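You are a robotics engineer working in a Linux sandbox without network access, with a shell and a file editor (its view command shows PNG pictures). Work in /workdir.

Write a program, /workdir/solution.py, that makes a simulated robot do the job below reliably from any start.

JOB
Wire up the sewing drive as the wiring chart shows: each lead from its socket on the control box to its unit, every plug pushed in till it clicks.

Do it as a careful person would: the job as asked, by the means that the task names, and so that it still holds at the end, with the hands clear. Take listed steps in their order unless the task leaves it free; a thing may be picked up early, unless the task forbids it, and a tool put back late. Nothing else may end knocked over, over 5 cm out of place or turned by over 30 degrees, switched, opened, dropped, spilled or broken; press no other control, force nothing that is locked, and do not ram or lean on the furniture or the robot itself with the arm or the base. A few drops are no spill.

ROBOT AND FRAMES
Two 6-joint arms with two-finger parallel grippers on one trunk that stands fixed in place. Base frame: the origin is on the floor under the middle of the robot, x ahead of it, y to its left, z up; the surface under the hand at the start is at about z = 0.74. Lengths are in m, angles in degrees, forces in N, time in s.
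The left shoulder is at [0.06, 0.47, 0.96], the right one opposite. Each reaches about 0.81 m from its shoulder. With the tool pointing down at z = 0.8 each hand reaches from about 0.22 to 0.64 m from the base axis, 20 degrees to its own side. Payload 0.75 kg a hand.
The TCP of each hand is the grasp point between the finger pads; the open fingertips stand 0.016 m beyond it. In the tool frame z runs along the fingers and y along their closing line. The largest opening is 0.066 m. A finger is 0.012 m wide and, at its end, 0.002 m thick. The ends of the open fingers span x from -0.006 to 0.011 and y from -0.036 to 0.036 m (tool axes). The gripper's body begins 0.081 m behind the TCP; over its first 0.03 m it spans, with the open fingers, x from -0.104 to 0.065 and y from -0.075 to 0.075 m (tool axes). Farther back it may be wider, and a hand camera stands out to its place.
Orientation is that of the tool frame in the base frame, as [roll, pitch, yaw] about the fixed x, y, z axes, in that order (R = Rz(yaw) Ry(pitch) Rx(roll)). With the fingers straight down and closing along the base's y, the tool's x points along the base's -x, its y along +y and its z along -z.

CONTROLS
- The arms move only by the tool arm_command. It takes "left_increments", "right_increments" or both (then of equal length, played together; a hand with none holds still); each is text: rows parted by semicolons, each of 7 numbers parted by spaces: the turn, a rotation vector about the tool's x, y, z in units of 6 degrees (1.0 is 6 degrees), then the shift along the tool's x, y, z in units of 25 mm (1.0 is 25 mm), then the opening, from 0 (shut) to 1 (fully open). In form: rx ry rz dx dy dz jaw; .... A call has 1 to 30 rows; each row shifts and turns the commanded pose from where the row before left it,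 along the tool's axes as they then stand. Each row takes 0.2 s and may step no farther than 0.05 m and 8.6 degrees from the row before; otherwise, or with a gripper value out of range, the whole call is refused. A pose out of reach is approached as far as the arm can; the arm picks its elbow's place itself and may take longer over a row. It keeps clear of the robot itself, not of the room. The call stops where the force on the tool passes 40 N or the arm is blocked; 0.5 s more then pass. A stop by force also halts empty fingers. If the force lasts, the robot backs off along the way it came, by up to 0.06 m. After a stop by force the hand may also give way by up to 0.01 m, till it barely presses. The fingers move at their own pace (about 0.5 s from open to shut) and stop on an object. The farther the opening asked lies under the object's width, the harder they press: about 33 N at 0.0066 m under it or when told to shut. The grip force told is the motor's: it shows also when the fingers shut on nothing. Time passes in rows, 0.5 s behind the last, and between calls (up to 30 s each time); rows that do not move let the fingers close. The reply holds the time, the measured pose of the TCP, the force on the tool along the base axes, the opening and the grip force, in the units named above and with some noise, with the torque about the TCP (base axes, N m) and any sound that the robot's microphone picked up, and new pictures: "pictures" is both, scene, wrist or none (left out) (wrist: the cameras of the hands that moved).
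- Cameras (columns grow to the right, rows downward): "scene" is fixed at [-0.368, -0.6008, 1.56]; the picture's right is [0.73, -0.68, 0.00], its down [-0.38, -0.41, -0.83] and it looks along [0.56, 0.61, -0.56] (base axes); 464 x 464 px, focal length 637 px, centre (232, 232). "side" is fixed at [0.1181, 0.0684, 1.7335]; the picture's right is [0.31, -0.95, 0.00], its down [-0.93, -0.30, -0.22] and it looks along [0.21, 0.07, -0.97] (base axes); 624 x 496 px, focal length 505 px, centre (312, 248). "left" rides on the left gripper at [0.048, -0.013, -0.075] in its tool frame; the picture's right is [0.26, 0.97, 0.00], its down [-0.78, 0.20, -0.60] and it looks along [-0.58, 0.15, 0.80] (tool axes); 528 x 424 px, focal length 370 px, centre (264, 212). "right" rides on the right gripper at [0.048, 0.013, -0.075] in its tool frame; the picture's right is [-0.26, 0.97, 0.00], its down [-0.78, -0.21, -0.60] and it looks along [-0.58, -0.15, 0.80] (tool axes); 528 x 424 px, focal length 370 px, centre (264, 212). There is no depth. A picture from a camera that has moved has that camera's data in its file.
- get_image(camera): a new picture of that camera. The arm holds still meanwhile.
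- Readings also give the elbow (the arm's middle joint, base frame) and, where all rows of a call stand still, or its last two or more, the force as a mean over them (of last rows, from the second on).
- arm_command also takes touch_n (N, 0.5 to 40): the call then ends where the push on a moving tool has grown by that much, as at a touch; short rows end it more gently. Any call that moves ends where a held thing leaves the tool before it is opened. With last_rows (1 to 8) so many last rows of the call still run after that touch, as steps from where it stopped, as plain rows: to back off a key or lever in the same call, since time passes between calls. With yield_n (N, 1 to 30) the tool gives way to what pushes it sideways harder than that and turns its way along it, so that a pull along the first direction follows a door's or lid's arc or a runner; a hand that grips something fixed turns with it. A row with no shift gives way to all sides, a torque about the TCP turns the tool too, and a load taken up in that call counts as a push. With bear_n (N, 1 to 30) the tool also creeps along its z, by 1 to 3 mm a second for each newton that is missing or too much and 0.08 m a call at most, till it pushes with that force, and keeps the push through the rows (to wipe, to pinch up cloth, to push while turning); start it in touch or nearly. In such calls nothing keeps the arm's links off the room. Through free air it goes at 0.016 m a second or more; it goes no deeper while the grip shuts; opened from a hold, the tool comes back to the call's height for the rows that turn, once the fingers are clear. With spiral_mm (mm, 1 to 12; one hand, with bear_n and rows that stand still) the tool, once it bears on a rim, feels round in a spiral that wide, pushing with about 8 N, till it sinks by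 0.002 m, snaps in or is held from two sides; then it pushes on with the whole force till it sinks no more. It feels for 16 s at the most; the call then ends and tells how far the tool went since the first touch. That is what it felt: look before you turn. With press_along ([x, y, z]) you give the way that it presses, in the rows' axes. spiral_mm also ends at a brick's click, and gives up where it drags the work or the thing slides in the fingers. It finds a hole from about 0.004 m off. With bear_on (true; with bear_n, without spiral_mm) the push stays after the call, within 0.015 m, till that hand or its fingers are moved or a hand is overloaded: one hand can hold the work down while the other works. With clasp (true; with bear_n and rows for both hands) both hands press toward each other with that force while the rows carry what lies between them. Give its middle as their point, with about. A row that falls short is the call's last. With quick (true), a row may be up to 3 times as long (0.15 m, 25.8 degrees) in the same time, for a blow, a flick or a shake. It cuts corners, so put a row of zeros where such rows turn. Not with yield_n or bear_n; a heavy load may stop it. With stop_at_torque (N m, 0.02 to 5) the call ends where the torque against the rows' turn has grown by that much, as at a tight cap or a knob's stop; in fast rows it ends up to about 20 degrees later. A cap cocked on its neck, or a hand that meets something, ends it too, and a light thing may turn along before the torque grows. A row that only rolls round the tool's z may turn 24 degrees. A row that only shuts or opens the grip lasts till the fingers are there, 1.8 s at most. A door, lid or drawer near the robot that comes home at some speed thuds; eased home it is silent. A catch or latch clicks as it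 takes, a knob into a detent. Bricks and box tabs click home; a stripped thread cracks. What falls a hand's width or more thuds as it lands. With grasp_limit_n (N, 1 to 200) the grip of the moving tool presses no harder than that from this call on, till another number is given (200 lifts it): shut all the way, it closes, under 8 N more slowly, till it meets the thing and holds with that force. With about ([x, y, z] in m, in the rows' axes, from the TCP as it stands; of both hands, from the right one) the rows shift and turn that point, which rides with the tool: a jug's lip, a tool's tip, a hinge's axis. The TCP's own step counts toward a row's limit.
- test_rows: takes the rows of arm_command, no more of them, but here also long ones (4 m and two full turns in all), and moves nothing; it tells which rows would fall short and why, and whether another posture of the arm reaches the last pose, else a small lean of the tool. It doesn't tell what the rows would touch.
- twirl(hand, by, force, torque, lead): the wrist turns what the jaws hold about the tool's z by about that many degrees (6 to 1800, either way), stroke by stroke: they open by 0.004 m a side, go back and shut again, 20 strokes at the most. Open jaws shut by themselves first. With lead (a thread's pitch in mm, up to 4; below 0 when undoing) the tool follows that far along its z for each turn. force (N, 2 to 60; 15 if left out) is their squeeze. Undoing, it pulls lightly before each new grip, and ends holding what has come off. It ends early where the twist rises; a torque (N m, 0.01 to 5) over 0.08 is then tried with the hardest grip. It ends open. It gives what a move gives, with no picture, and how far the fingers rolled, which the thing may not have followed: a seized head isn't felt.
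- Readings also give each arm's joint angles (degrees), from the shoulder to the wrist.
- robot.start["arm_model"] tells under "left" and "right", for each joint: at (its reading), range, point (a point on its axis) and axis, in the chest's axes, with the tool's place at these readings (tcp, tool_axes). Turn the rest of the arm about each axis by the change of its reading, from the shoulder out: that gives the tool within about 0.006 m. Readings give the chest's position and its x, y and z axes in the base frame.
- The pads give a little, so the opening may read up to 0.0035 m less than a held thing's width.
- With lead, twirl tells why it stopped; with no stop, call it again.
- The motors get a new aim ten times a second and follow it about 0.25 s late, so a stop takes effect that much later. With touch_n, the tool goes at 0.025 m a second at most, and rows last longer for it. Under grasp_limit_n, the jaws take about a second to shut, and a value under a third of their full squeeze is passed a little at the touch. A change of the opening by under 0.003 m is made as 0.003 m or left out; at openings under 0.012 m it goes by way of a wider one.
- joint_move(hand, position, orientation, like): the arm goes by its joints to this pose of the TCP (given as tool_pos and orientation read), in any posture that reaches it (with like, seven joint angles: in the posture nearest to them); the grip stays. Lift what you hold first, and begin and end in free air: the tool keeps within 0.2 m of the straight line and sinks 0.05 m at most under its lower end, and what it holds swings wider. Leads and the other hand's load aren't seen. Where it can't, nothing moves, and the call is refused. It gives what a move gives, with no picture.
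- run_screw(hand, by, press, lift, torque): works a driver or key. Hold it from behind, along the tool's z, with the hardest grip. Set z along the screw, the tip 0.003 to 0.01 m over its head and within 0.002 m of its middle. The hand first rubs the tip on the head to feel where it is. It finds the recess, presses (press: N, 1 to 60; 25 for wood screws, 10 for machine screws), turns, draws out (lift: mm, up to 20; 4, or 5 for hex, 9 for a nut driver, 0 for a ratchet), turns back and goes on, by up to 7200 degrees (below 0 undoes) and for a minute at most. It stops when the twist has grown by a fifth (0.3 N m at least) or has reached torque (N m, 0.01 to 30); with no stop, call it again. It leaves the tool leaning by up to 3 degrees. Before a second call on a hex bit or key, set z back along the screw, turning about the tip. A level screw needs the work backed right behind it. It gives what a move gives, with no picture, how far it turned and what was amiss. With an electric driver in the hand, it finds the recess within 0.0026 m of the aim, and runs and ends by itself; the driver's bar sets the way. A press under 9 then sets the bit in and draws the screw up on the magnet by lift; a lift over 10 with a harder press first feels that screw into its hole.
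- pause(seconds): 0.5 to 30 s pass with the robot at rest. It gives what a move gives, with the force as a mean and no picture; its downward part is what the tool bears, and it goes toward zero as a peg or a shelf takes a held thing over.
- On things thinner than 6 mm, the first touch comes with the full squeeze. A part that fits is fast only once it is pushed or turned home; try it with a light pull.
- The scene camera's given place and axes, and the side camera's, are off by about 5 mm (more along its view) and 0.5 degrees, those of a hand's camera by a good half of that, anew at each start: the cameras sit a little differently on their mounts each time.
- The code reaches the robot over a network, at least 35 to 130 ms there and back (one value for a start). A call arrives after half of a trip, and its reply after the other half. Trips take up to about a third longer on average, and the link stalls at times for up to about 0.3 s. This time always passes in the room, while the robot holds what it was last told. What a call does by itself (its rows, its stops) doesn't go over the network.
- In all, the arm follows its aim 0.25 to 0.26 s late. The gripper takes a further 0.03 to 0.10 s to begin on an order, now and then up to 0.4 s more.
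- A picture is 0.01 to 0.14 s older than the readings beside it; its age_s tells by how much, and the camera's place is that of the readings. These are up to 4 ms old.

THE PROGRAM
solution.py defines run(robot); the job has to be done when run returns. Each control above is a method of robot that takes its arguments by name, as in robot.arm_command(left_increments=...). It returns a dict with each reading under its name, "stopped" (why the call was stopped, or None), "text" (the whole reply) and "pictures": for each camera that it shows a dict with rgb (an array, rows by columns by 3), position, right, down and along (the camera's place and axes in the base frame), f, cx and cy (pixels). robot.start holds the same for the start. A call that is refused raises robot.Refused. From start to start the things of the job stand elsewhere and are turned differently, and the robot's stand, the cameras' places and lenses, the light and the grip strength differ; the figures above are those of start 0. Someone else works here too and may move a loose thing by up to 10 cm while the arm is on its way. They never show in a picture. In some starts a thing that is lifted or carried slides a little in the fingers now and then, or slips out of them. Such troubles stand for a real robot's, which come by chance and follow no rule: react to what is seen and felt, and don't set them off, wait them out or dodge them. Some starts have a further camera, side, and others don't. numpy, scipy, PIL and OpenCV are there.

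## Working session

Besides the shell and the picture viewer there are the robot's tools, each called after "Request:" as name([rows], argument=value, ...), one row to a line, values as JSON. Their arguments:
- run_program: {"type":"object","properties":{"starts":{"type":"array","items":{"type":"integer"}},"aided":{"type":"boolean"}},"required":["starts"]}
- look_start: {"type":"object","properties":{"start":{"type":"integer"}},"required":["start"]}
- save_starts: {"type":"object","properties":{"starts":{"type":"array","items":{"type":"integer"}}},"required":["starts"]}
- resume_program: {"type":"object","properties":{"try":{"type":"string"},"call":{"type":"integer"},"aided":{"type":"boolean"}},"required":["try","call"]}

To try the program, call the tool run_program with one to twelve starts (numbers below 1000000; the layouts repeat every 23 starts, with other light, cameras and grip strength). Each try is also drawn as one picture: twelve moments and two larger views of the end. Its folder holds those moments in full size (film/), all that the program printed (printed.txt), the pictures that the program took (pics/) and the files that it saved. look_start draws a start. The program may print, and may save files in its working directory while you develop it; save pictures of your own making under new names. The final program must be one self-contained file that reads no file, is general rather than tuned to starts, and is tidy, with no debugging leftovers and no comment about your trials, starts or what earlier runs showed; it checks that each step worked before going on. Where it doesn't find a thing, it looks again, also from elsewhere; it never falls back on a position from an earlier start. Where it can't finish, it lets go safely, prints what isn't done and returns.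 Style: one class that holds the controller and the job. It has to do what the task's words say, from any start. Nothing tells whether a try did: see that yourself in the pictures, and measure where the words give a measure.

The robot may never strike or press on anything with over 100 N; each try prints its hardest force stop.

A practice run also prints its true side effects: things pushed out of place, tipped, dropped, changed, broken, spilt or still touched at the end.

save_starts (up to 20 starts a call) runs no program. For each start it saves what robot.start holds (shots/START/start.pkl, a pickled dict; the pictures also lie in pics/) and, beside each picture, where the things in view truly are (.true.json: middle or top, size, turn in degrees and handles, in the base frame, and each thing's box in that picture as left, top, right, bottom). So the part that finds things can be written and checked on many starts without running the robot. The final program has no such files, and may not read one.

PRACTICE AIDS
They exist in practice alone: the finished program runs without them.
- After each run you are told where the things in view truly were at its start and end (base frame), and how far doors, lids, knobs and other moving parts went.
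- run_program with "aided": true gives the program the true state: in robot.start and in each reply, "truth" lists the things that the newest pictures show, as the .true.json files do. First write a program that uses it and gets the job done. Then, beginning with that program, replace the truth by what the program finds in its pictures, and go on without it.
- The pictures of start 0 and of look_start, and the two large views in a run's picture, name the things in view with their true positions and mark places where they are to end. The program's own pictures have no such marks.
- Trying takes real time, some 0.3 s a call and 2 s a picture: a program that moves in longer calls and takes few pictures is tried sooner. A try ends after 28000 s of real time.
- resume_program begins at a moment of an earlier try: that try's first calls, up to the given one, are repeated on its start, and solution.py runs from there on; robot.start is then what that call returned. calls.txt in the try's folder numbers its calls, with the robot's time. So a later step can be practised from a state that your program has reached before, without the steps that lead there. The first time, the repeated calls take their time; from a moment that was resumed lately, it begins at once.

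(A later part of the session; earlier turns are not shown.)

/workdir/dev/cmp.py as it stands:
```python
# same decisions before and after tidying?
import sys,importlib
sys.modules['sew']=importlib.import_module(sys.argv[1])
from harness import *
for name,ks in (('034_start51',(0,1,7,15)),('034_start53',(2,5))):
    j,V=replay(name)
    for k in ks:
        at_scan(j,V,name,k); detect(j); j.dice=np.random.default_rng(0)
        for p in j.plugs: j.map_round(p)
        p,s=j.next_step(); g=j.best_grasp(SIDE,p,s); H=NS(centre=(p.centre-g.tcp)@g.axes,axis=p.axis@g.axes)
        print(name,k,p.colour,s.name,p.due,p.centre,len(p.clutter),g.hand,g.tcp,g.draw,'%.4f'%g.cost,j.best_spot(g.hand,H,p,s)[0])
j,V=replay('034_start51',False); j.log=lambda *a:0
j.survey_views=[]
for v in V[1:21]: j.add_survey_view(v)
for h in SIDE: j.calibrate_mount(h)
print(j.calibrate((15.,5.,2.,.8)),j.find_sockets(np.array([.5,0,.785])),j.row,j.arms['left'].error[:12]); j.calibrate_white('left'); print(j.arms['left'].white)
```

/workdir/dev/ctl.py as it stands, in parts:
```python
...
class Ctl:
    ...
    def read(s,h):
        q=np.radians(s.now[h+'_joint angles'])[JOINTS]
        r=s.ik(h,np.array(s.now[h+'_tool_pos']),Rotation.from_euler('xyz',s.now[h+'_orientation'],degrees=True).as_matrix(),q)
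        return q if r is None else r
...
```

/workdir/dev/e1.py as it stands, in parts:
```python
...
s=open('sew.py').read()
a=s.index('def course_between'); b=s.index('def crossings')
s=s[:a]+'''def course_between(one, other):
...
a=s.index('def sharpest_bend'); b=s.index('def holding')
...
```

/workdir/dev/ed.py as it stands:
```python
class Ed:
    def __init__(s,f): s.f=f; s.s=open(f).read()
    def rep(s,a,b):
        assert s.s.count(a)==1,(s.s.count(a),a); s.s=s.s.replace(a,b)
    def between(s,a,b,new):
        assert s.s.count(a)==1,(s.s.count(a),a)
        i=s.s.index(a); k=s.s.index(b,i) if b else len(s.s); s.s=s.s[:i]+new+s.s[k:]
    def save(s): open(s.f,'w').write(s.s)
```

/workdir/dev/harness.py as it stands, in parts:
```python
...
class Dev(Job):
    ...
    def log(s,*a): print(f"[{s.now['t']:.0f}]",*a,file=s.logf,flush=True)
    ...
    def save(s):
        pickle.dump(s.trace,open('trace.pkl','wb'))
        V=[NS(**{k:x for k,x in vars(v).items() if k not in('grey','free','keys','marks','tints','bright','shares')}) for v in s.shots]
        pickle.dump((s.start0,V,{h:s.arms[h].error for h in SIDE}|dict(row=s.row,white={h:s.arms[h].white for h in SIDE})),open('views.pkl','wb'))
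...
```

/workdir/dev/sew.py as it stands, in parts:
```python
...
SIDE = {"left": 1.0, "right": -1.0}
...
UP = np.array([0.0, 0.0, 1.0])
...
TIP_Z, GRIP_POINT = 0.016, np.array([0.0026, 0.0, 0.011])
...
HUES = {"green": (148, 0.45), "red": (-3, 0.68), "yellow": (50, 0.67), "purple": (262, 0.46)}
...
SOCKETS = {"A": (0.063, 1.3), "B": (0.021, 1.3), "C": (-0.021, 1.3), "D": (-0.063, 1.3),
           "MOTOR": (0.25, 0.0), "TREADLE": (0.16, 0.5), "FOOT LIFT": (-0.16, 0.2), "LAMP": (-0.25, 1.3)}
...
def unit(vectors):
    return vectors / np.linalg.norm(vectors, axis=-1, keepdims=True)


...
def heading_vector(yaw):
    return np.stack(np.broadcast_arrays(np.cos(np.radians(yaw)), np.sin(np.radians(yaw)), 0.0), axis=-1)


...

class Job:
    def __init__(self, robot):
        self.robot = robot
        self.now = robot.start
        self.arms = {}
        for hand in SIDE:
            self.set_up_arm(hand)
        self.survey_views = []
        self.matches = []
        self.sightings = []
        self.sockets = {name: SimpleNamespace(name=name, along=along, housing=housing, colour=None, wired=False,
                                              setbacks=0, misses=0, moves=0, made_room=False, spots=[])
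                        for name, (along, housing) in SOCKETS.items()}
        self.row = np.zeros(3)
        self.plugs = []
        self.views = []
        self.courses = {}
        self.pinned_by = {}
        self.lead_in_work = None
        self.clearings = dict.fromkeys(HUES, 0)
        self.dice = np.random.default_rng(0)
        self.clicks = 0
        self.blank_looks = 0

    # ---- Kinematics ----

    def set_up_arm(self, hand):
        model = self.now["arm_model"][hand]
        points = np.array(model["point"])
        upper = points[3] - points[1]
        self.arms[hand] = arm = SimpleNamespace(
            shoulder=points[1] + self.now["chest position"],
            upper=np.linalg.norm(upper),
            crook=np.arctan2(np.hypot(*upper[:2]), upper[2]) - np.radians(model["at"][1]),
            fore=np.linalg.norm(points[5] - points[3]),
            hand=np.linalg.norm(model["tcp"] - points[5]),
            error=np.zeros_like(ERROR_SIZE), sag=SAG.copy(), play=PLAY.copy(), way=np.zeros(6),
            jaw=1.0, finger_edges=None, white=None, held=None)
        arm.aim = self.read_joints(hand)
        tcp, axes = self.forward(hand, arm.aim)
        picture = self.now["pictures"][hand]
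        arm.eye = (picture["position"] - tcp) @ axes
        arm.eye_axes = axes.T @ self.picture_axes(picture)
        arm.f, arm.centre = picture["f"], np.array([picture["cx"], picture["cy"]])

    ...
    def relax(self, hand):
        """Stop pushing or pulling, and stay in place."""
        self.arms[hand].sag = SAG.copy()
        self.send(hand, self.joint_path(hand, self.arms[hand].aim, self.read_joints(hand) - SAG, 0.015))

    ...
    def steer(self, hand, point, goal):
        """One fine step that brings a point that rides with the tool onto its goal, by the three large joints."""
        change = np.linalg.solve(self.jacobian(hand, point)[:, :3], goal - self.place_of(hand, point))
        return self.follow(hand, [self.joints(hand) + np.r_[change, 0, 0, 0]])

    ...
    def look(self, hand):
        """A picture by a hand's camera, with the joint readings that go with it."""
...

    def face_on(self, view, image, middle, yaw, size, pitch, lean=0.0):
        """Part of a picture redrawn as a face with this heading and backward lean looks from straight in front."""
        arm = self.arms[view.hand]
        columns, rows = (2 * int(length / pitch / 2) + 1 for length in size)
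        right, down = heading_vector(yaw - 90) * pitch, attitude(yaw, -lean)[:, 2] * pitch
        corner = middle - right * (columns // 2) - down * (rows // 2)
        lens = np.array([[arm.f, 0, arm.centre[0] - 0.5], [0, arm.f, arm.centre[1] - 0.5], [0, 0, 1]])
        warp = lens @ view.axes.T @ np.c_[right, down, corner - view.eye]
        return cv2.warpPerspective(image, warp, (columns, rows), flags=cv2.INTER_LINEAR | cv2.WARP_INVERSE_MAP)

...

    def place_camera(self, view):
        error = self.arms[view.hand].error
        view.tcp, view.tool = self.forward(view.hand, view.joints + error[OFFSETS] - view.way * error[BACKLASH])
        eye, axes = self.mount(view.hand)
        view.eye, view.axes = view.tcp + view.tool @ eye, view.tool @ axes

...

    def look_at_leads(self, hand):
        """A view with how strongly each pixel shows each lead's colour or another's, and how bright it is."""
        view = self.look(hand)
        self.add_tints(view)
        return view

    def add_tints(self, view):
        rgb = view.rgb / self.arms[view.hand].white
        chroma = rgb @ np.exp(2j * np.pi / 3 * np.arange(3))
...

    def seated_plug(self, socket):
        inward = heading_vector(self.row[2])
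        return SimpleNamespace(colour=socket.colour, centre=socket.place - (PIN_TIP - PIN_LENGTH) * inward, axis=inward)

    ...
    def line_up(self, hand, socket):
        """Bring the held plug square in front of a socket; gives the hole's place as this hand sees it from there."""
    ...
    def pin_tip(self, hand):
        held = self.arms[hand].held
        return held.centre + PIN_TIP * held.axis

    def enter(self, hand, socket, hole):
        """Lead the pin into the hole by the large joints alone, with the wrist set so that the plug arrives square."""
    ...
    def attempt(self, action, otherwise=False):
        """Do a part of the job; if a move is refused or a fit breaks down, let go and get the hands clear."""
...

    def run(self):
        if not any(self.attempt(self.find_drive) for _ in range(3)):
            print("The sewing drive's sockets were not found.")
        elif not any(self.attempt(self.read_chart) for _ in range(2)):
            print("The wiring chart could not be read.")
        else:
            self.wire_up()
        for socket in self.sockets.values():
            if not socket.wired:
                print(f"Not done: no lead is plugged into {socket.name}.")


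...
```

```bash
cd /workdir/dev; cp sew.py sew_v10.py; cat > stub_fault.py <<'EOF'
import sys,os
sys.path.insert(0,'/workdir/dev')
from harness import *
class F(Dev):
    n=0; fail_next=False
    def insert(s,h,k):
        s.n+=1
        if s.n in(1,4):
            hole=s.line_up(h,k)
            if hole is not None and s.enter(h,k,hole):
                s.steer(h,s.pin_tip(h),hole+.005*heading_vector(s.row[2])); s.relax(h); k.wired=True; s.log('FAULT half in',k.name); s.bad=getattr(s,'bad',[])+[k.name]; return True
        if s.n==2:
            s.line_up(h,k); s.log('FAULT refused'); s.robot.arm_command(**{h+'_increments':'0 0 0 9 0 0 0'})
        if getattr(s,'in_secure',0) and len(getattr(s,'bad',[]))==2 and k.name==s.bad[1]:
            s.bad.append(0); s.log('FAULT no re-push',k.name); return False
        return super().insert(h,k)
    def secure(s,k):
        s.in_secure=1; super().secure(k); s.in_secure=0
def run(robot):
    j=F(robot)
    try: j.run(); j.log('END')
    except GiveUp: print('GAVE UP')
    finally: j.save()
EOF
cp stub_fault.py ../solution.py
```

```text
(no output)
```

Request:
run_program(starts=[16,10])

```text
start 16: the program ran to its end; ended at 1201 s after 972 calls; force stops 0; side effects: none; picture: runs/036_start16/film.png
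truly, at the start (base frame, m): red lead middle [0.343, 0.11, 0.743]; red plug middle [0.445, 0.171, 0.747], turned -84.0 degrees; red plug middle [0.455, 0.071, 0.747], turned -84.0 degrees; yellow lead middle [0.335, 0.285, 0.743]; yellow plug middle [0.446, 0.329, 0.747], turned -93.0 degrees; yellow plug middle [0.44, 0.229, 0.747], turned -93.0 degrees; green lead middle [0.315, -0.126, 0.743]; green plug middle [0.432, -0.149, 0.747], turned -125.0 degrees; green plug middle [0.374, -0.23, 0.747], turned -126.0 degrees; purple lead middle [0.273, -0.002, 0.743]; purple plug middle [0.391, 0.016, 0.747], turned -105.0 degrees; purple plug middle [0.365, -0.077, 0.747], turned -106.0 degrees; keeper nut middle [0.404, 0.427, 0.749], turned -90.0 degrees; guide roller middle [0.254, 0.437, 0.747], turned -90.0 degrees; wiring chart middle [0.677, 0.085, 0.873], turned -90.0 degrees; keeper plate middle [0.325, 0.463, 0.744], turned -90.0 degrees
truly, at the end (base frame, m): red lead middle [0.395, 0.182, 0.761]; red plug middle [0.482, 0.3, 0.782], turned -90.0 degrees; red plug middle [0.483, 0.071, 0.782], turned -90.0 degrees; yellow lead middle [0.383, 0.111, 0.761]; yellow plug middle [0.482, 0.209, 0.782], turned -88.0 degrees; yellow plug middle [0.483, 0.029, 0.782], turned -89.0 degrees; green lead middle [0.389, 0.001, 0.796]; green plug middle [0.482, 0.112, 0.782], turned -88.0 degrees; purple lead middle [0.383, -0.106, 0.761]; purple plug middle [0.482, -0.2, 0.782], turned -91.0 degrees; guide roller middle [0.254, 0.437, 0.747], turned -90.0 degrees; keeper plate middle [0.325, 0.463, 0.744], turned -90.0 degrees; keeper nut middle [0.404, 0.427, 0.749], turned -90.0 degrees; guide roller middle [0.254, 0.495, 0.747], turned -90.0 degrees; black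 lock pin middle [0.365, 0.553, 0.771], turned -90.0 degrees; keeper nut middle [0.404, 0.483, 0.749], turned -90.0 degrees
A step was broken off: row 1 steps farther than a row can; nothing moved

start 10: the program ran to its end; ended at 1405 s after 1118 calls; force stops 0; side effects: none; picture: runs/036_start10/film.png
truly, at the start (base frame, m): red lead middle [0.335, 0.047, 0.743]; red plug middle [0.454, 0.06, 0.747], turned -109.0 degrees; red plug middle [0.422, -0.035, 0.747], turned -109.0 degrees; yellow lead middle [0.354, 0.227, 0.743]; yellow plug middle [0.469, 0.258, 0.747], turned -99.0 degrees; yellow plug middle [0.453, 0.16, 0.747], turned -99.0 degrees; green lead middle [0.271, -0.223, 0.745]; green plug middle [0.381, -0.229, 0.748], turned -119.0 degrees; green plug middle [0.354, -0.314, 0.747], turned -118.0 degrees; purple lead middle [0.317, -0.142, 0.743]; purple plug middle [0.415, -0.077, 0.747], turned -81.0 degrees; purple plug middle [0.433, -0.174, 0.747], turned -83.0 degrees; keeper nut middle [0.404, 0.327, 0.749], turned -90.0 degrees; guide roller middle [0.254, 0.337, 0.747], turned -90.0 degrees; keeper plate middle [0.325, 0.363, 0.744], turned -90.0 degrees; keeper nut middle [0.404, 0.383, 0.749], turned -90.0 degrees
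truly, at the end (base frame, m): red lead middle [0.39, 0.09, 0.766]; red plug middle [0.483, 0.2, 0.782], turned -89.0 degrees; red plug middle [0.482, -0.03, 0.782], turned -88.0 degrees; yellow lead middle [0.382, 0.016, 0.76]; yellow plug middle [0.482, 0.11, 0.782], turned -90.0 degrees; yellow plug middle [0.483, -0.071, 0.781], turned -91.0 degrees; green lead middle [0.389, -0.088, 0.765]; green plug middle [0.481, 0.014, 0.782], turned -92.0 degrees; green plug middle [0.482, -0.209, 0.782], turned -92.0 degrees; purple lead middle [0.382, -0.206, 0.761]; purple plug middle [0.482, -0.113, 0.782], turned -90.0 degrees; purple plug middle [0.482, -0.299, 0.782], turned -91.0 degrees; black lock pin middle [0.365, 0.453, 0.771], turned -90.0 degrees; guide roller middle [0.254, 0.337, 0.747], turned -90.0 degrees; guide roller middle [0.254, 0.395, 0.747], turned -90.0 degrees; keeper plate middle [0.325, 0.363, 0.744], turned -90.0 degrees
A step was broken off: row 1 steps farther than a row can; nothing moved
```

```bash
cd /workdir/dev; cp sew.py ../solution.py; python3 sumry.py 036; grep -h "FAULT\|chart" ../runs/036_*/log.txt; tail -32 ../runs/036_start16/log.txt | cut -c1-170
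```

```text
036_start10 [1405] SCANT8 | [166]y>__: l laid | [218]r>MO: l SCANT7 | [294]r>B: r laid | [380]r>MO: l +8/22 SCANT7 | [463]r>B: r | [523]y>C: l laid | [584]y>C: r +9/20 | [654]y>TR: l NOLINE laid SETBACK SCANT5 | [731]y>TR: l +12/20 | [805]g>__: r laid | [859]p>LA: r +10/19 SCANT3 | [940]p>D: r +10/21 | [1012]g>FO: r +9/19 | [1080]g>A: l +23/23 r !snag[0.386 0.01  0.804] laid | [1215]r>B: lCORD | [1268]r>B: l laid | [1326]r>B: r +9/21 
   checks ?X* ?X* 9.1 9.6 9.9 10.5 10.4 9.7 9.6 4.2X 9.1 9.2 9.6 10.2 10.4 9.2 9.9 10.6
036_start16 [1201] | [135]y>__: l laid | [187]r>MO: l SCANT7 | [261]y>__: l laid SCANT7 | [328]r>B: l laid | [393]r>B: l +8/21 | [462]y>C: l | [530]y>TR: l +11/22 | [606]g>__: r laid | [659]p>LA: r +9/21 | [727]p>D: r +9/24 | [795]g>A: l +8/15 | [869]g>FO: r laid | [929]g>FO: r +9/22 lGRIPFAIL(pic142) l +8/19 | [1076]y>C: lCORD | [1124]y>C: l +8/17 
   checks 5.1X 10.2 9.6 9.6 3.X 10. 10.4 10.4 10.5 9.9 9.6 9.1 9.3 9.8 10.3 10.
[120] chart True True [0.95 0.97 0.97 0.96 0.88 0.88 0.79 0.8 ] [0.22 0.1  0.16 0.14 0.26 0.33 0.35 0.19]
[254] FAULT half in MOTOR
[321] FAULT refused
[498] FAULT half in B
[1180] FAULT no re-push B
[120] chart True True [0.95 0.96 0.97 0.97 0.89 0.89 0.79 0.81] [0.2  0.15 0.16 0.14 0.28 0.34 0.36 0.19]
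[222] FAULT half in MOTOR
[354] FAULT refused
[504] FAULT half in C
[1012]  check MOTOR False half depth [ 3.  -0.3  0. ] pics 146 146
[1024]  grip True left direct cost 0.05 yaw 3 lean 21 roll 4 along -2 w 28 depth 7.0 draw [0. 0.] pic 147 w 0.0137 moved [-1.6  0.1  0.3] z 42.2 tilt 3.5 miss [1.2 0.2 0.
[1024]  held [ 2.3  0.  11.5] lean 14.1 yaw 1.5 world [0.4736 0.2982 0.7807] 3.8 96.6 [] pic 148
[1028]  held [ 1.9  0.1 12.2] lean 14.1 yaw 0.8 world [0.4452 0.2989 0.7809] -0.2 89.9 [] pic 149
[1028]  hole [ 0.  -0.4  0.4] roll 0
[1043]  push True steps 8 Fmax 19 waist 2.1 [] | -6.5,1.0,0.3 -3.6,-0.3,-0.2 -1.6,-0.3,-0.5 0.6,0.1,-0.2 1.6,0.4,-0.3 3.0,0.2,-0.1 3.4,0.2,-0.0 3.4,0.5,-0.2 3.7,0.6,-0.2 
[1054]  check LAMP True  depth [10.  -0.7 -0.2] pics 150 150
[1055]  check FOOT LIFT True  depth [10.4 -0.1 -0.1] pics 151 151
[1057]  check D True  depth [10.4 -0.3 -0.1] pics 152 152
[1061] checkpoint s14 call 861 rss 408 cpu 70 23:52:18
[1076] scan False pic 157 [('y', 488, 34, -10)]
[1076] WORK yellow [0.489 0.035 0.748] -> C [0.497 0.029 0.782] for yellow {} aside 0.00
[1095]  grip True left CORD cost 12.28 yaw -31 lean 10 roll -0 along -143 w 21 depth 1.2 draw [-79. -13.] pic 159 w 0.0034 moved [0. 0. 0.] z 7.7 tilt 0.4 miss [ 0.6 -0.1
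[1109] RESULT True moved
[1109] checkpoint s15 call 896 rss 408 cpu 74 23:52:59
[1124] scan False pic 164 [('y', 399, 34, -42)]
[1124] WORK yellow [0.4   0.035 0.747] -> C [0.497 0.029 0.782] for yellow {} aside 0.00
[1143]  grip True left direct cost 0.01 yaw -42 lean 21 roll 0 along 0 w 28 depth 5.5 draw [ 0. -0.] pic 166 w 0.0137 moved [-0.5  0.3 -0.1] z 7.2 tilt 0.2 miss [-0.1  0.
[1146]  held [ 2.8  0.1 10.8] lean 19.5 yaw -0.2 world [0.3818 0.0483 0.8085] -40.7 90.9 [] pic 167
[1153]  held [ 2.7  0.1 11.1] lean 19.5 yaw -0.6 world [0.4449 0.0285 0.781 ] 0.1 89.8 [] pic 168
[1153]  hole [ 0.  -0.4  0.1] roll -4
[1168]  push True steps 8 Fmax 17 waist 5.7 [] | -6.9,0.9,0.5 -5.1,-0.4,-0.1 -1.3,-0.4,-0.5 1.5,0.0,-0.6 2.7,-0.0,-0.6 3.6,0.1,-0.6 4.2,0.2,-0.6 4.1,0.1,-0.3 4.1,0.0,-0.2
[1178] RESULT True wired
[1182]  check C True  depth [10.5 -0.7 -0.2] pics 169 169
[1183]  check B True  depth [ 9.9 -0.5 -0.1] pics 170 170
[1185]  check A True  depth [ 9.6 -0.4 -0.1] pics 171 171
[1187]  check TREADLE True  depth [ 9.1 -0.1  0. ] pics 172 172
[1188]  check MOTOR True  depth [ 9.3 -0.2  0.1] pics 173 173
[1194]  check LAMP True  depth [ 9.8 -0.8 -0.2] pics 174 174
[1196]  check FOOT LIFT True  depth [10.3 -0.  -0.2] pics 175 175
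[1198]  check D True  depth [10.  -0.3 -0.2] pics 176 176
[1201] END
```

View /workdir/runs/036_start16/film.png

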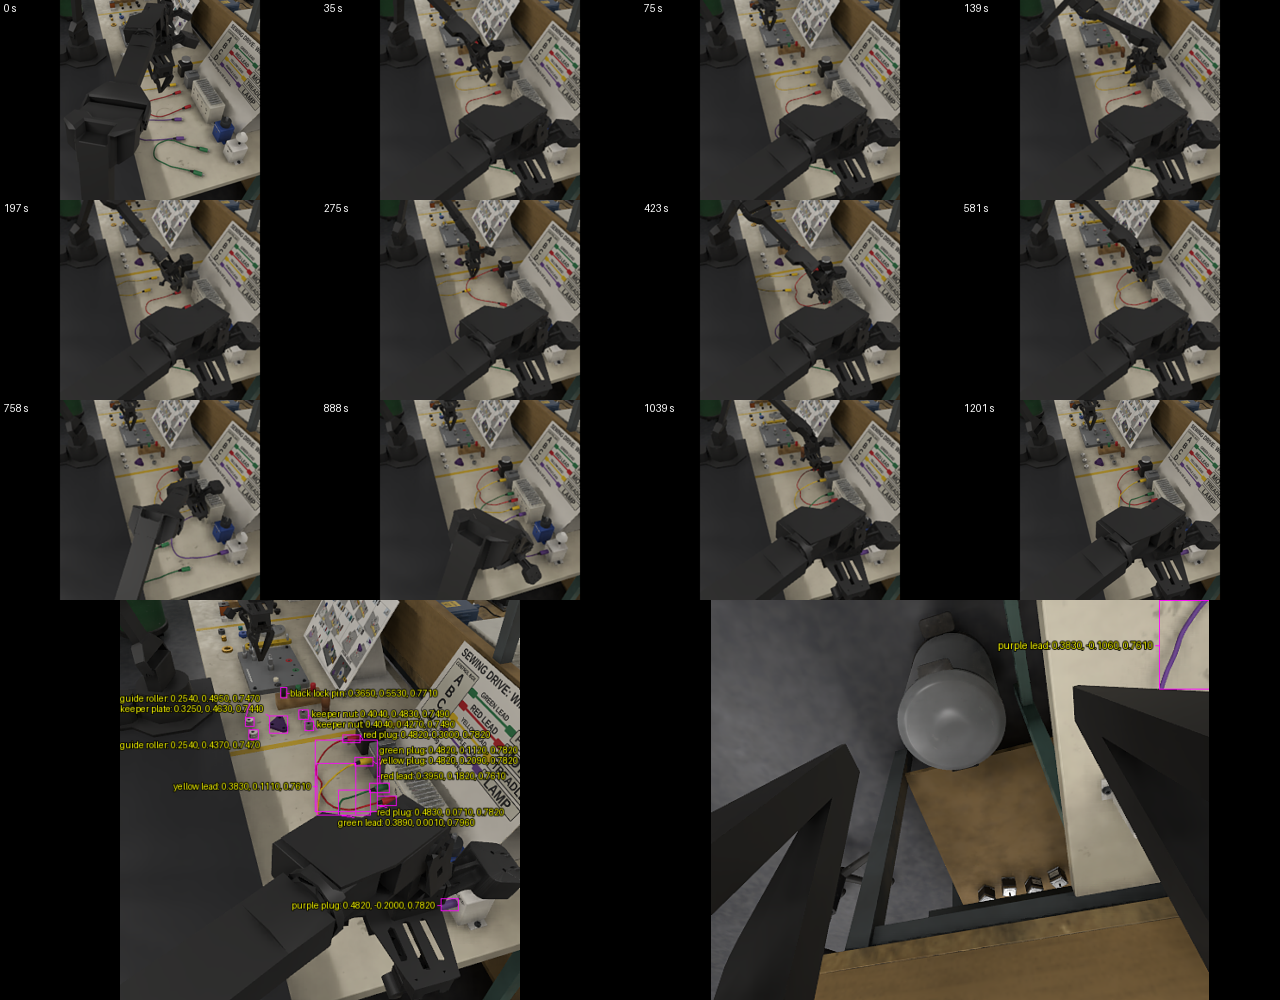

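```bash
cd /workdir/dev
sed -n 1,76p sew.py; python3 - <<'EOF'
import ast,re,collections
src=open('sew.py').read(); T=ast.parse(src)
names=collections.Counter(re.findall(r'[A-Za-z_]\w*',src))
defs=[n.name for n in ast.walk(T) if isinstance(n,(ast.FunctionDef,ast.ClassDef))]
consts=[x.id for n in T.body if isinstance(n,ast.Assign) for t in n.targets for x in ast.walk(t) if isinstance(x,ast.Name)]
imps=[(a.asname or a.name) for n in T.body if isinstance(n,(ast.Import,ast.ImportFrom)) for a in n.names]
print('once only:',[n for n in defs+consts+imps if names[n]<2])
for f in ast.walk(T):
    if isinstance(f,ast.FunctionDef):
        st={n.id for n in ast.walk(f) if isinstance(n,ast.Name) and isinstance(n.ctx,ast.Store)}|{a.arg for a in f.args.args}
        ld={n.id for n in ast.walk(f) if isinstance(n,ast.Name) and isinstance(n.ctx,ast.Load)}
        if st-ld-{'_'}: print(f.name,st-ld-{'_'})
sa={n.attr for n in ast.walk(T) if isinstance(n,ast.Attribute) and isinstance(n.ctx,ast.Store)}|{k.arg for n in ast.walk(T) if isinstance(n,ast.Call) and getattr(n.func,'id','')=='SimpleNamespace' for k in n.keywords}
la={n.attr for n in ast.walk(T) if isinstance(n,ast.Attribute) and isinstance(n.ctx,ast.Load)}
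print('attrs never read',sa-la)
print('no docstring',[f.name for f in ast.walk(T) if isinstance(f,(ast.FunctionDef,ast.ClassDef)) and not ast.get_docstring(f)])
EOF
```

```text
"""Wire up the sewing drive: four leads, each from its socket on the control box to its unit."""
from itertools import combinations, permutations, product
from types import SimpleNamespace

import cv2
import numpy as np
from scipy.ndimage import maximum_filter
from scipy.optimize import least_squares
from scipy.spatial import cKDTree
from scipy.spatial.transform import Rotation

# Lengths are in m; constants and tool attitudes are in degrees, joint angles in radians.
SIDE = {"left": 1.0, "right": -1.0}
TABLE = 0.74
UP = np.array([0.0, 0.0, 1.0])

# The arm, from the waist to the wrist's roll: its safe range, the dead band that friction leaves
# round each joint's aim, and the sag of that band's middle.
JOINT_RANGE = np.radians([[-120, -60, 28, -120, 16, -168], [120, 67, 150, 120, 115, 168]])
PLAY = np.radians([0.55, 1.45, 0.9, 0.4, 0.4, 0.6])
SAG = np.radians([0.0, 0.5, 0.0, 0.0, 0.15, 0.0])
# The joints' stiffness (N m per rad), and how far the waist may lag before the arm counts as blocked.
STIFFNESS = np.array([70.0, 250.0, 210.0, 40.0, 120.0, 15.0])
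WAIST_LAG = np.radians(7.2)
# Likely size of an arm's errors: the joints' offsets, its camera's turn and shift, and the gears' backlash.
ERROR_SIZE = np.r_[np.radians([1, 1, 1, 3, 1.5, 2.5]), [np.radians(0.25)] * 3, [0.003] * 3, [np.radians(0.12)] * 6]
OFFSETS, EYE_TURN, EYE_SHIFT, BACKLASH = slice(0, 6), slice(6, 9), slice(9, 12), slice(12, 18)
JAW_SPAN, RELEASE_WIDTH, GRIP_WIDTH = 0.066, 0.024, 0.0135
TIP_Z, GRIP_POINT = 0.016, np.array([0.0026, 0.0, 0.011])
# A finger's rear, front, inner and outer face: where each is at the tip, and how it slopes behind it.
FINGER = np.array([[0.0082, 0.202], [-0.0016, -0.351], [0.0, 0.096], [0.002, 0.436]])

# The gripper behind the fingers, as boxes in the tool's frame: rail, hand camera, front housing, wrist.
GRIPPER = (((-0.03, 0.018), (-0.075, 0.075), (-0.10, -0.072)), ((0.035, 0.065), (-0.03, 0.03), (-0.095, -0.07)),
           ((-0.12, -0.06), (-0.03, 0.03), (-0.14, -0.095)), ((-0.04, 0.03), (-0.03, 0.03), (-0.23, -0.13)))

# The robot's own deck, as a box in the base frame.
DECK = ([-0.3, -0.7, 0.0], [0.175, 0.7, 0.85])

# Each lead's hue (degrees) and saturation.
HUES = {"green": (148, 0.45), "red": (-3, 0.68), "yellow": (50, 0.67), "purple": (262, 0.46)}

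# The drive: each socket's place along the row (to the left of the box's middle), and how bright
# its housing is beside its metal ring.
SOCKET_Z = TABLE + 0.042
SOCKETS = {"A": (0.063, 1.3), "B": (0.021, 1.3), "C": (-0.021, 1.3), "D": (-0.063, 1.3),
           "MOTOR": (0.25, 0.0), "TREADLE": (0.16, 0.5), "FOOT LIFT": (-0.16, 0.2), "LAMP": (-0.25, 1.3)}
# What stands on the table, as boxes in the row's frame (near, far, right, left, top): the control box,
# the chart's foot and face, the neighbouring workplace, and each unit's housing, knob and feet.
FIXTURES = [(0.0, 0.10, -0.088, 0.088, 0.85), (0.085, 0.5, -0.5, 0.5, 0.87), (0.12, 0.5, -0.5, 0.9, 1.02),
            (-0.5, 0.5, 0.36, 0.9, 0.80)]
FIXTURES += [(near, 0.06, along - half, along + half, top) for along in (-0.25, -0.16, 0.16, 0.25)
             for near, half, top in ((0.0, 0.025, 0.812), (0.01, 0.02, 0.875), (0.01, 0.04, 0.75))]

# The wiring chart: how far behind the faces and how high the middle of its rows is, and how far it leans back.
CHART_DEPTH, CHART_Z, CHART_LEAN = 0.187, TABLE + 0.154, 34.0

# A plug: the radius of its coloured body, its black relief and its pin along its axis, from its middle.
PIN_TIP, PIN_LENGTH, PLUG_RADIUS = 0.026, 0.009, 0.0075
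BODY = ((-0.0132, 0.0062), (-0.0114, 0.0074), (0.0163, 0.00726), (0.017, 0.006))
RELIEF = ((-0.0251, 0.003), (-0.0132, 0.0049))
PIN = ((PIN_TIP, 0.0025),)
PLUG_Z = TABLE + PLUG_RADIUS
CORD_Z, CORD_LENGTH = TABLE + 0.0025, 0.35
# A wired lead's cord makes an arch: how far in front of the faces it begins, and its depth plus half its width.
ARCH_FOOT, ARCH_SIZE = 0.042, 0.23

# How far over a plug a hand waits, and the detours (back, up) that it may take on its way.
HOVER = 0.055
DETOURS = ((0, 0), (0.02, 0.01), (0, 0.03), (0.03, 0.04), (0.06, 0.03), (0.02, 0.08), (0.07, 0.08), (0.05, 0.13))

# The top view of the table: 1 mm cells, x down the rows and y along the columns.
MAP_CORNER, MAP_SHAPE = np.array([0.15, -0.55, PLUG_Z]), (450, 1100)


def unit(vectors):
once only: ['__init__']
attrs never read {None}
no docstring ['unit', 'turn', 'turn_of', 'heading_vector', 'heading_of', 'box_gap', 'cheapest', 'cord_end', 'map_pixels', 'fill_hull', 'widened', 'Job', 'run', '__init__', 'set_up_arm', 'read_joints', 'pose', 'park', 'picture_axes', 'place_camera', 'project', 'rays', 'survey_views_of', 'finger_misfit', 'add_tints', 'seated_plug', 'plugs_of', 'sockets_of', 'open_sockets', 'setbacks', 'wired_leads', 'pin_tip', 'run', 'misfit', 'misfit', 'mean_over', 'misfit', 'trouble']
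```

```bash
cd /workdir/dev; cat > e4.py <<'EOF'
from ed import Ed
e=Ed('sew.py'); R=e.rep
R('''"""Wire up the sewing drive: four leads, each from its socket on the control box to its unit."""''','''"""Wire up the sewing drive: four leads, each from its socket on the control box to its unit.

The hand cameras survey the drive, which finds its sockets and calibrates both arms, and read the wiring chart.
Then, step by step, the table is looked over and one plug is either laid out of the way or pushed home till it
clicks. At the end each socket is checked from close by and the hands are parked.
"""''')
R('''JAW_SPAN, RELEASE_WIDTH, GRIP_WIDTH = 0.066, 0.024, 0.0135
TIP_Z''','''
# The opening at its widest, to let a plug go and on a plug; where the fingertips and a held plug are from the TCP.
JAW_SPAN, RELEASE_WIDTH, GRIP_WIDTH = 0.066, 0.024, 0.0135
TIP_Z''')
R('''0.436]])

# The gripper behind''','''0.436]])
# The gripper behind''')
R('''# The drive: each socket's place along the row (to the left of the box's middle), and how bright
# its housing is beside its metal ring.''','''# The drive, first the control box and then the units: each socket's place along the row (to the left
# of the box's middle), and how bright its housing is beside its metal ring.''')
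e.between('''class Job:''','''    # ---- Kinematics''','''class Job:
    """The controller of both arms, what their cameras have seen, and the job."""

    def __init__(self, robot):
        self.robot = robot
        self.now = robot.start
        self.clicks = 0
        self.dice = np.random.default_rng(0)
        self.arms = {}
        for hand in SIDE:
            self.set_up_arm(hand)
        # The survey: its views, the features matched between them, and the sockets sighted in them.
        self.survey_views, self.matches, self.sightings = [], [], []
        # The row's place (x, y, heading) and its sockets. Each counts the failed steps with its plug (in all, and
        # in a row) and the steps that brought the plug nearer, and keeps the spots at which the plug was laid down.
        self.row = np.zeros(3)
        self.sockets = {name: SimpleNamespace(name=name, along=along, housing=housing, colour=None, wired=False,
                                              setbacks=0, misses=0, moves=0, made_room=False, spots=[])
                        for name, (along, housing) in SOCKETS.items()}
        # The last look over the table: its views, the loose plugs, how each lead runs and which leads lie on it.
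        self.views, self.plugs, self.courses, self.pinned_by = [], [], {}, {}
        self.blank_looks = 0
        # The lead that is to be wired next, and how many steps have gone into clearing the way for each.
        self.lead_in_work = None
        self.clearings = dict.fromkeys(HUES, 0)

''')
R('''    def set_up_arm(self, hand):
''','''    def set_up_arm(self, hand):
        """Take an arm's lengths from its model, and its camera's nominal mount and lens from the first picture."""
''')
R('''    def place_camera(self, view):
''','''    def place_camera(self, view):
        """Work out a view's true tool and camera poses with the present calibration."""
''')
R('''    def look_at_leads(self, hand):
        """A view with how strongly each pixel shows each lead's colour or another's, and how bright it is."""
        view = self.look(hand)
        self.add_tints(view)
        return view

    def add_tints(self, view):
''','''    def look_at_leads(self, hand):
        view = self.look(hand)
        self.add_tints(view)
        return view

    def add_tints(self, view):
        """Note how strongly each pixel shows each lead's colour or another's, and how bright it is."""
''')
# The colour helpers are also used for the chart, so they belong with the cameras.
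s=e.s; a=s.index('    def look_at_leads(self'); b=s.index('    def seated_plug(self'); block=s[a:b]; s=s[:a]+s[b:]
k=s.index('    def face_on(self'); e.s=s[:k]+block+s[k:]
R('''    def run(self):
''','''    def run(self):
        """Do the job, and print whatever is left undone."""
''')
e.save()
EOF
python3 e4.py; awk 'length>120{print NR": "$0}' sew.py; python3 cmp.py sew > /tmp/b.txt 2>&1; diff /tmp/a.txt /tmp/b.txt && echo same; cp sew.py sew_v11.py; cp sew.py ../solution.py; grep -n "open(\|import \|print(" ../solution.py; cat top2.py
```

```text
same
7:from itertools import combinations, permutations, product
8:from types import SimpleNamespace
10:import cv2
11:import numpy as np
12:from scipy.ndimage import maximum_filter
13:from scipy.optimize import least_squares
14:from scipy.spatial import cKDTree
15:from scipy.spatial.transform import Rotation
1725:            print("A step was broken off:", trouble)
1736:            print("The sewing drive's sockets were not found.")
1738:            print("The wiring chart could not be read.")
1743:                print(f"Not done: no lead is plugged into {socket.name}.")
# top2.py run cols idx... : top views from the saved pics of a plain run
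import sys,glob,json,numpy as np,cv2
from PIL import Image
from mont import *
run=sys.argv[1]; F=sorted(glob.glob(f'../runs/{run}/pics/*.json'),key=lambda f:int(f.split('/')[-1].split('_')[0]))
V=[(f,json.load(open(f))) for f in F if not f.split('/')[-1].startswith('000') and 'true' not in f]
G=[];cur=[]
for f,c in V[21:]:
    if c['position'][2]>1.06: cur.append((f,c))
    elif cur: G.append(cur); cur=[]
print(len(G),[(g[0][0].split('/')[-1].split('_')[0],len(g)) for g in G])
ims=[]; fx,ry=float(sys.argv[3]),float(sys.argv[4])
for k in eval('['+sys.argv[5]+']'):
    X,Y=np.meshgrid(fx+.03-np.arange(0,340)*.001,ry+.35-np.arange(700)*.001,indexing='ij'); P=np.dstack([X,Y,np.full(X.shape,.75)])
    im=np.zeros(X.shape+(3,),np.uint8); best=np.zeros(X.shape)
    for f,c in G[k][:8]:
        rgb=np.array(Image.open(f[:-5]+'.png').convert('RGB')); L=(P-c['position'])@np.array([c['right'],c['down'],c['along']]).T
        px=(L[...,:2]/L[...,2:]*c['f']+[c['cx'],c['cy']]).astype(np.float32); s=cv2.remap(rgb,px[...,0],px[...,1],1)
        ok=cv2.remap((cv2.blur(rgb.max(axis=2),(15,15))>75).astype(np.uint8),px[...,0],px[...,1],0)
        w=(ok+.01*s.any(axis=2))/(1+np.linalg.norm(P[...,:2]-c['position'][:2],axis=-1)); m=w>best; best[m]=w[m]; im[m]=s[m]
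    cv2.putText(im,f'{k}',(5,332),0,.9,(255,255,0),2); ims.append(im)
mont(ims,int(sys.argv[2]),'/workdir/v/a.png',min(1,1560/700/int(sys.argv[2])))
```

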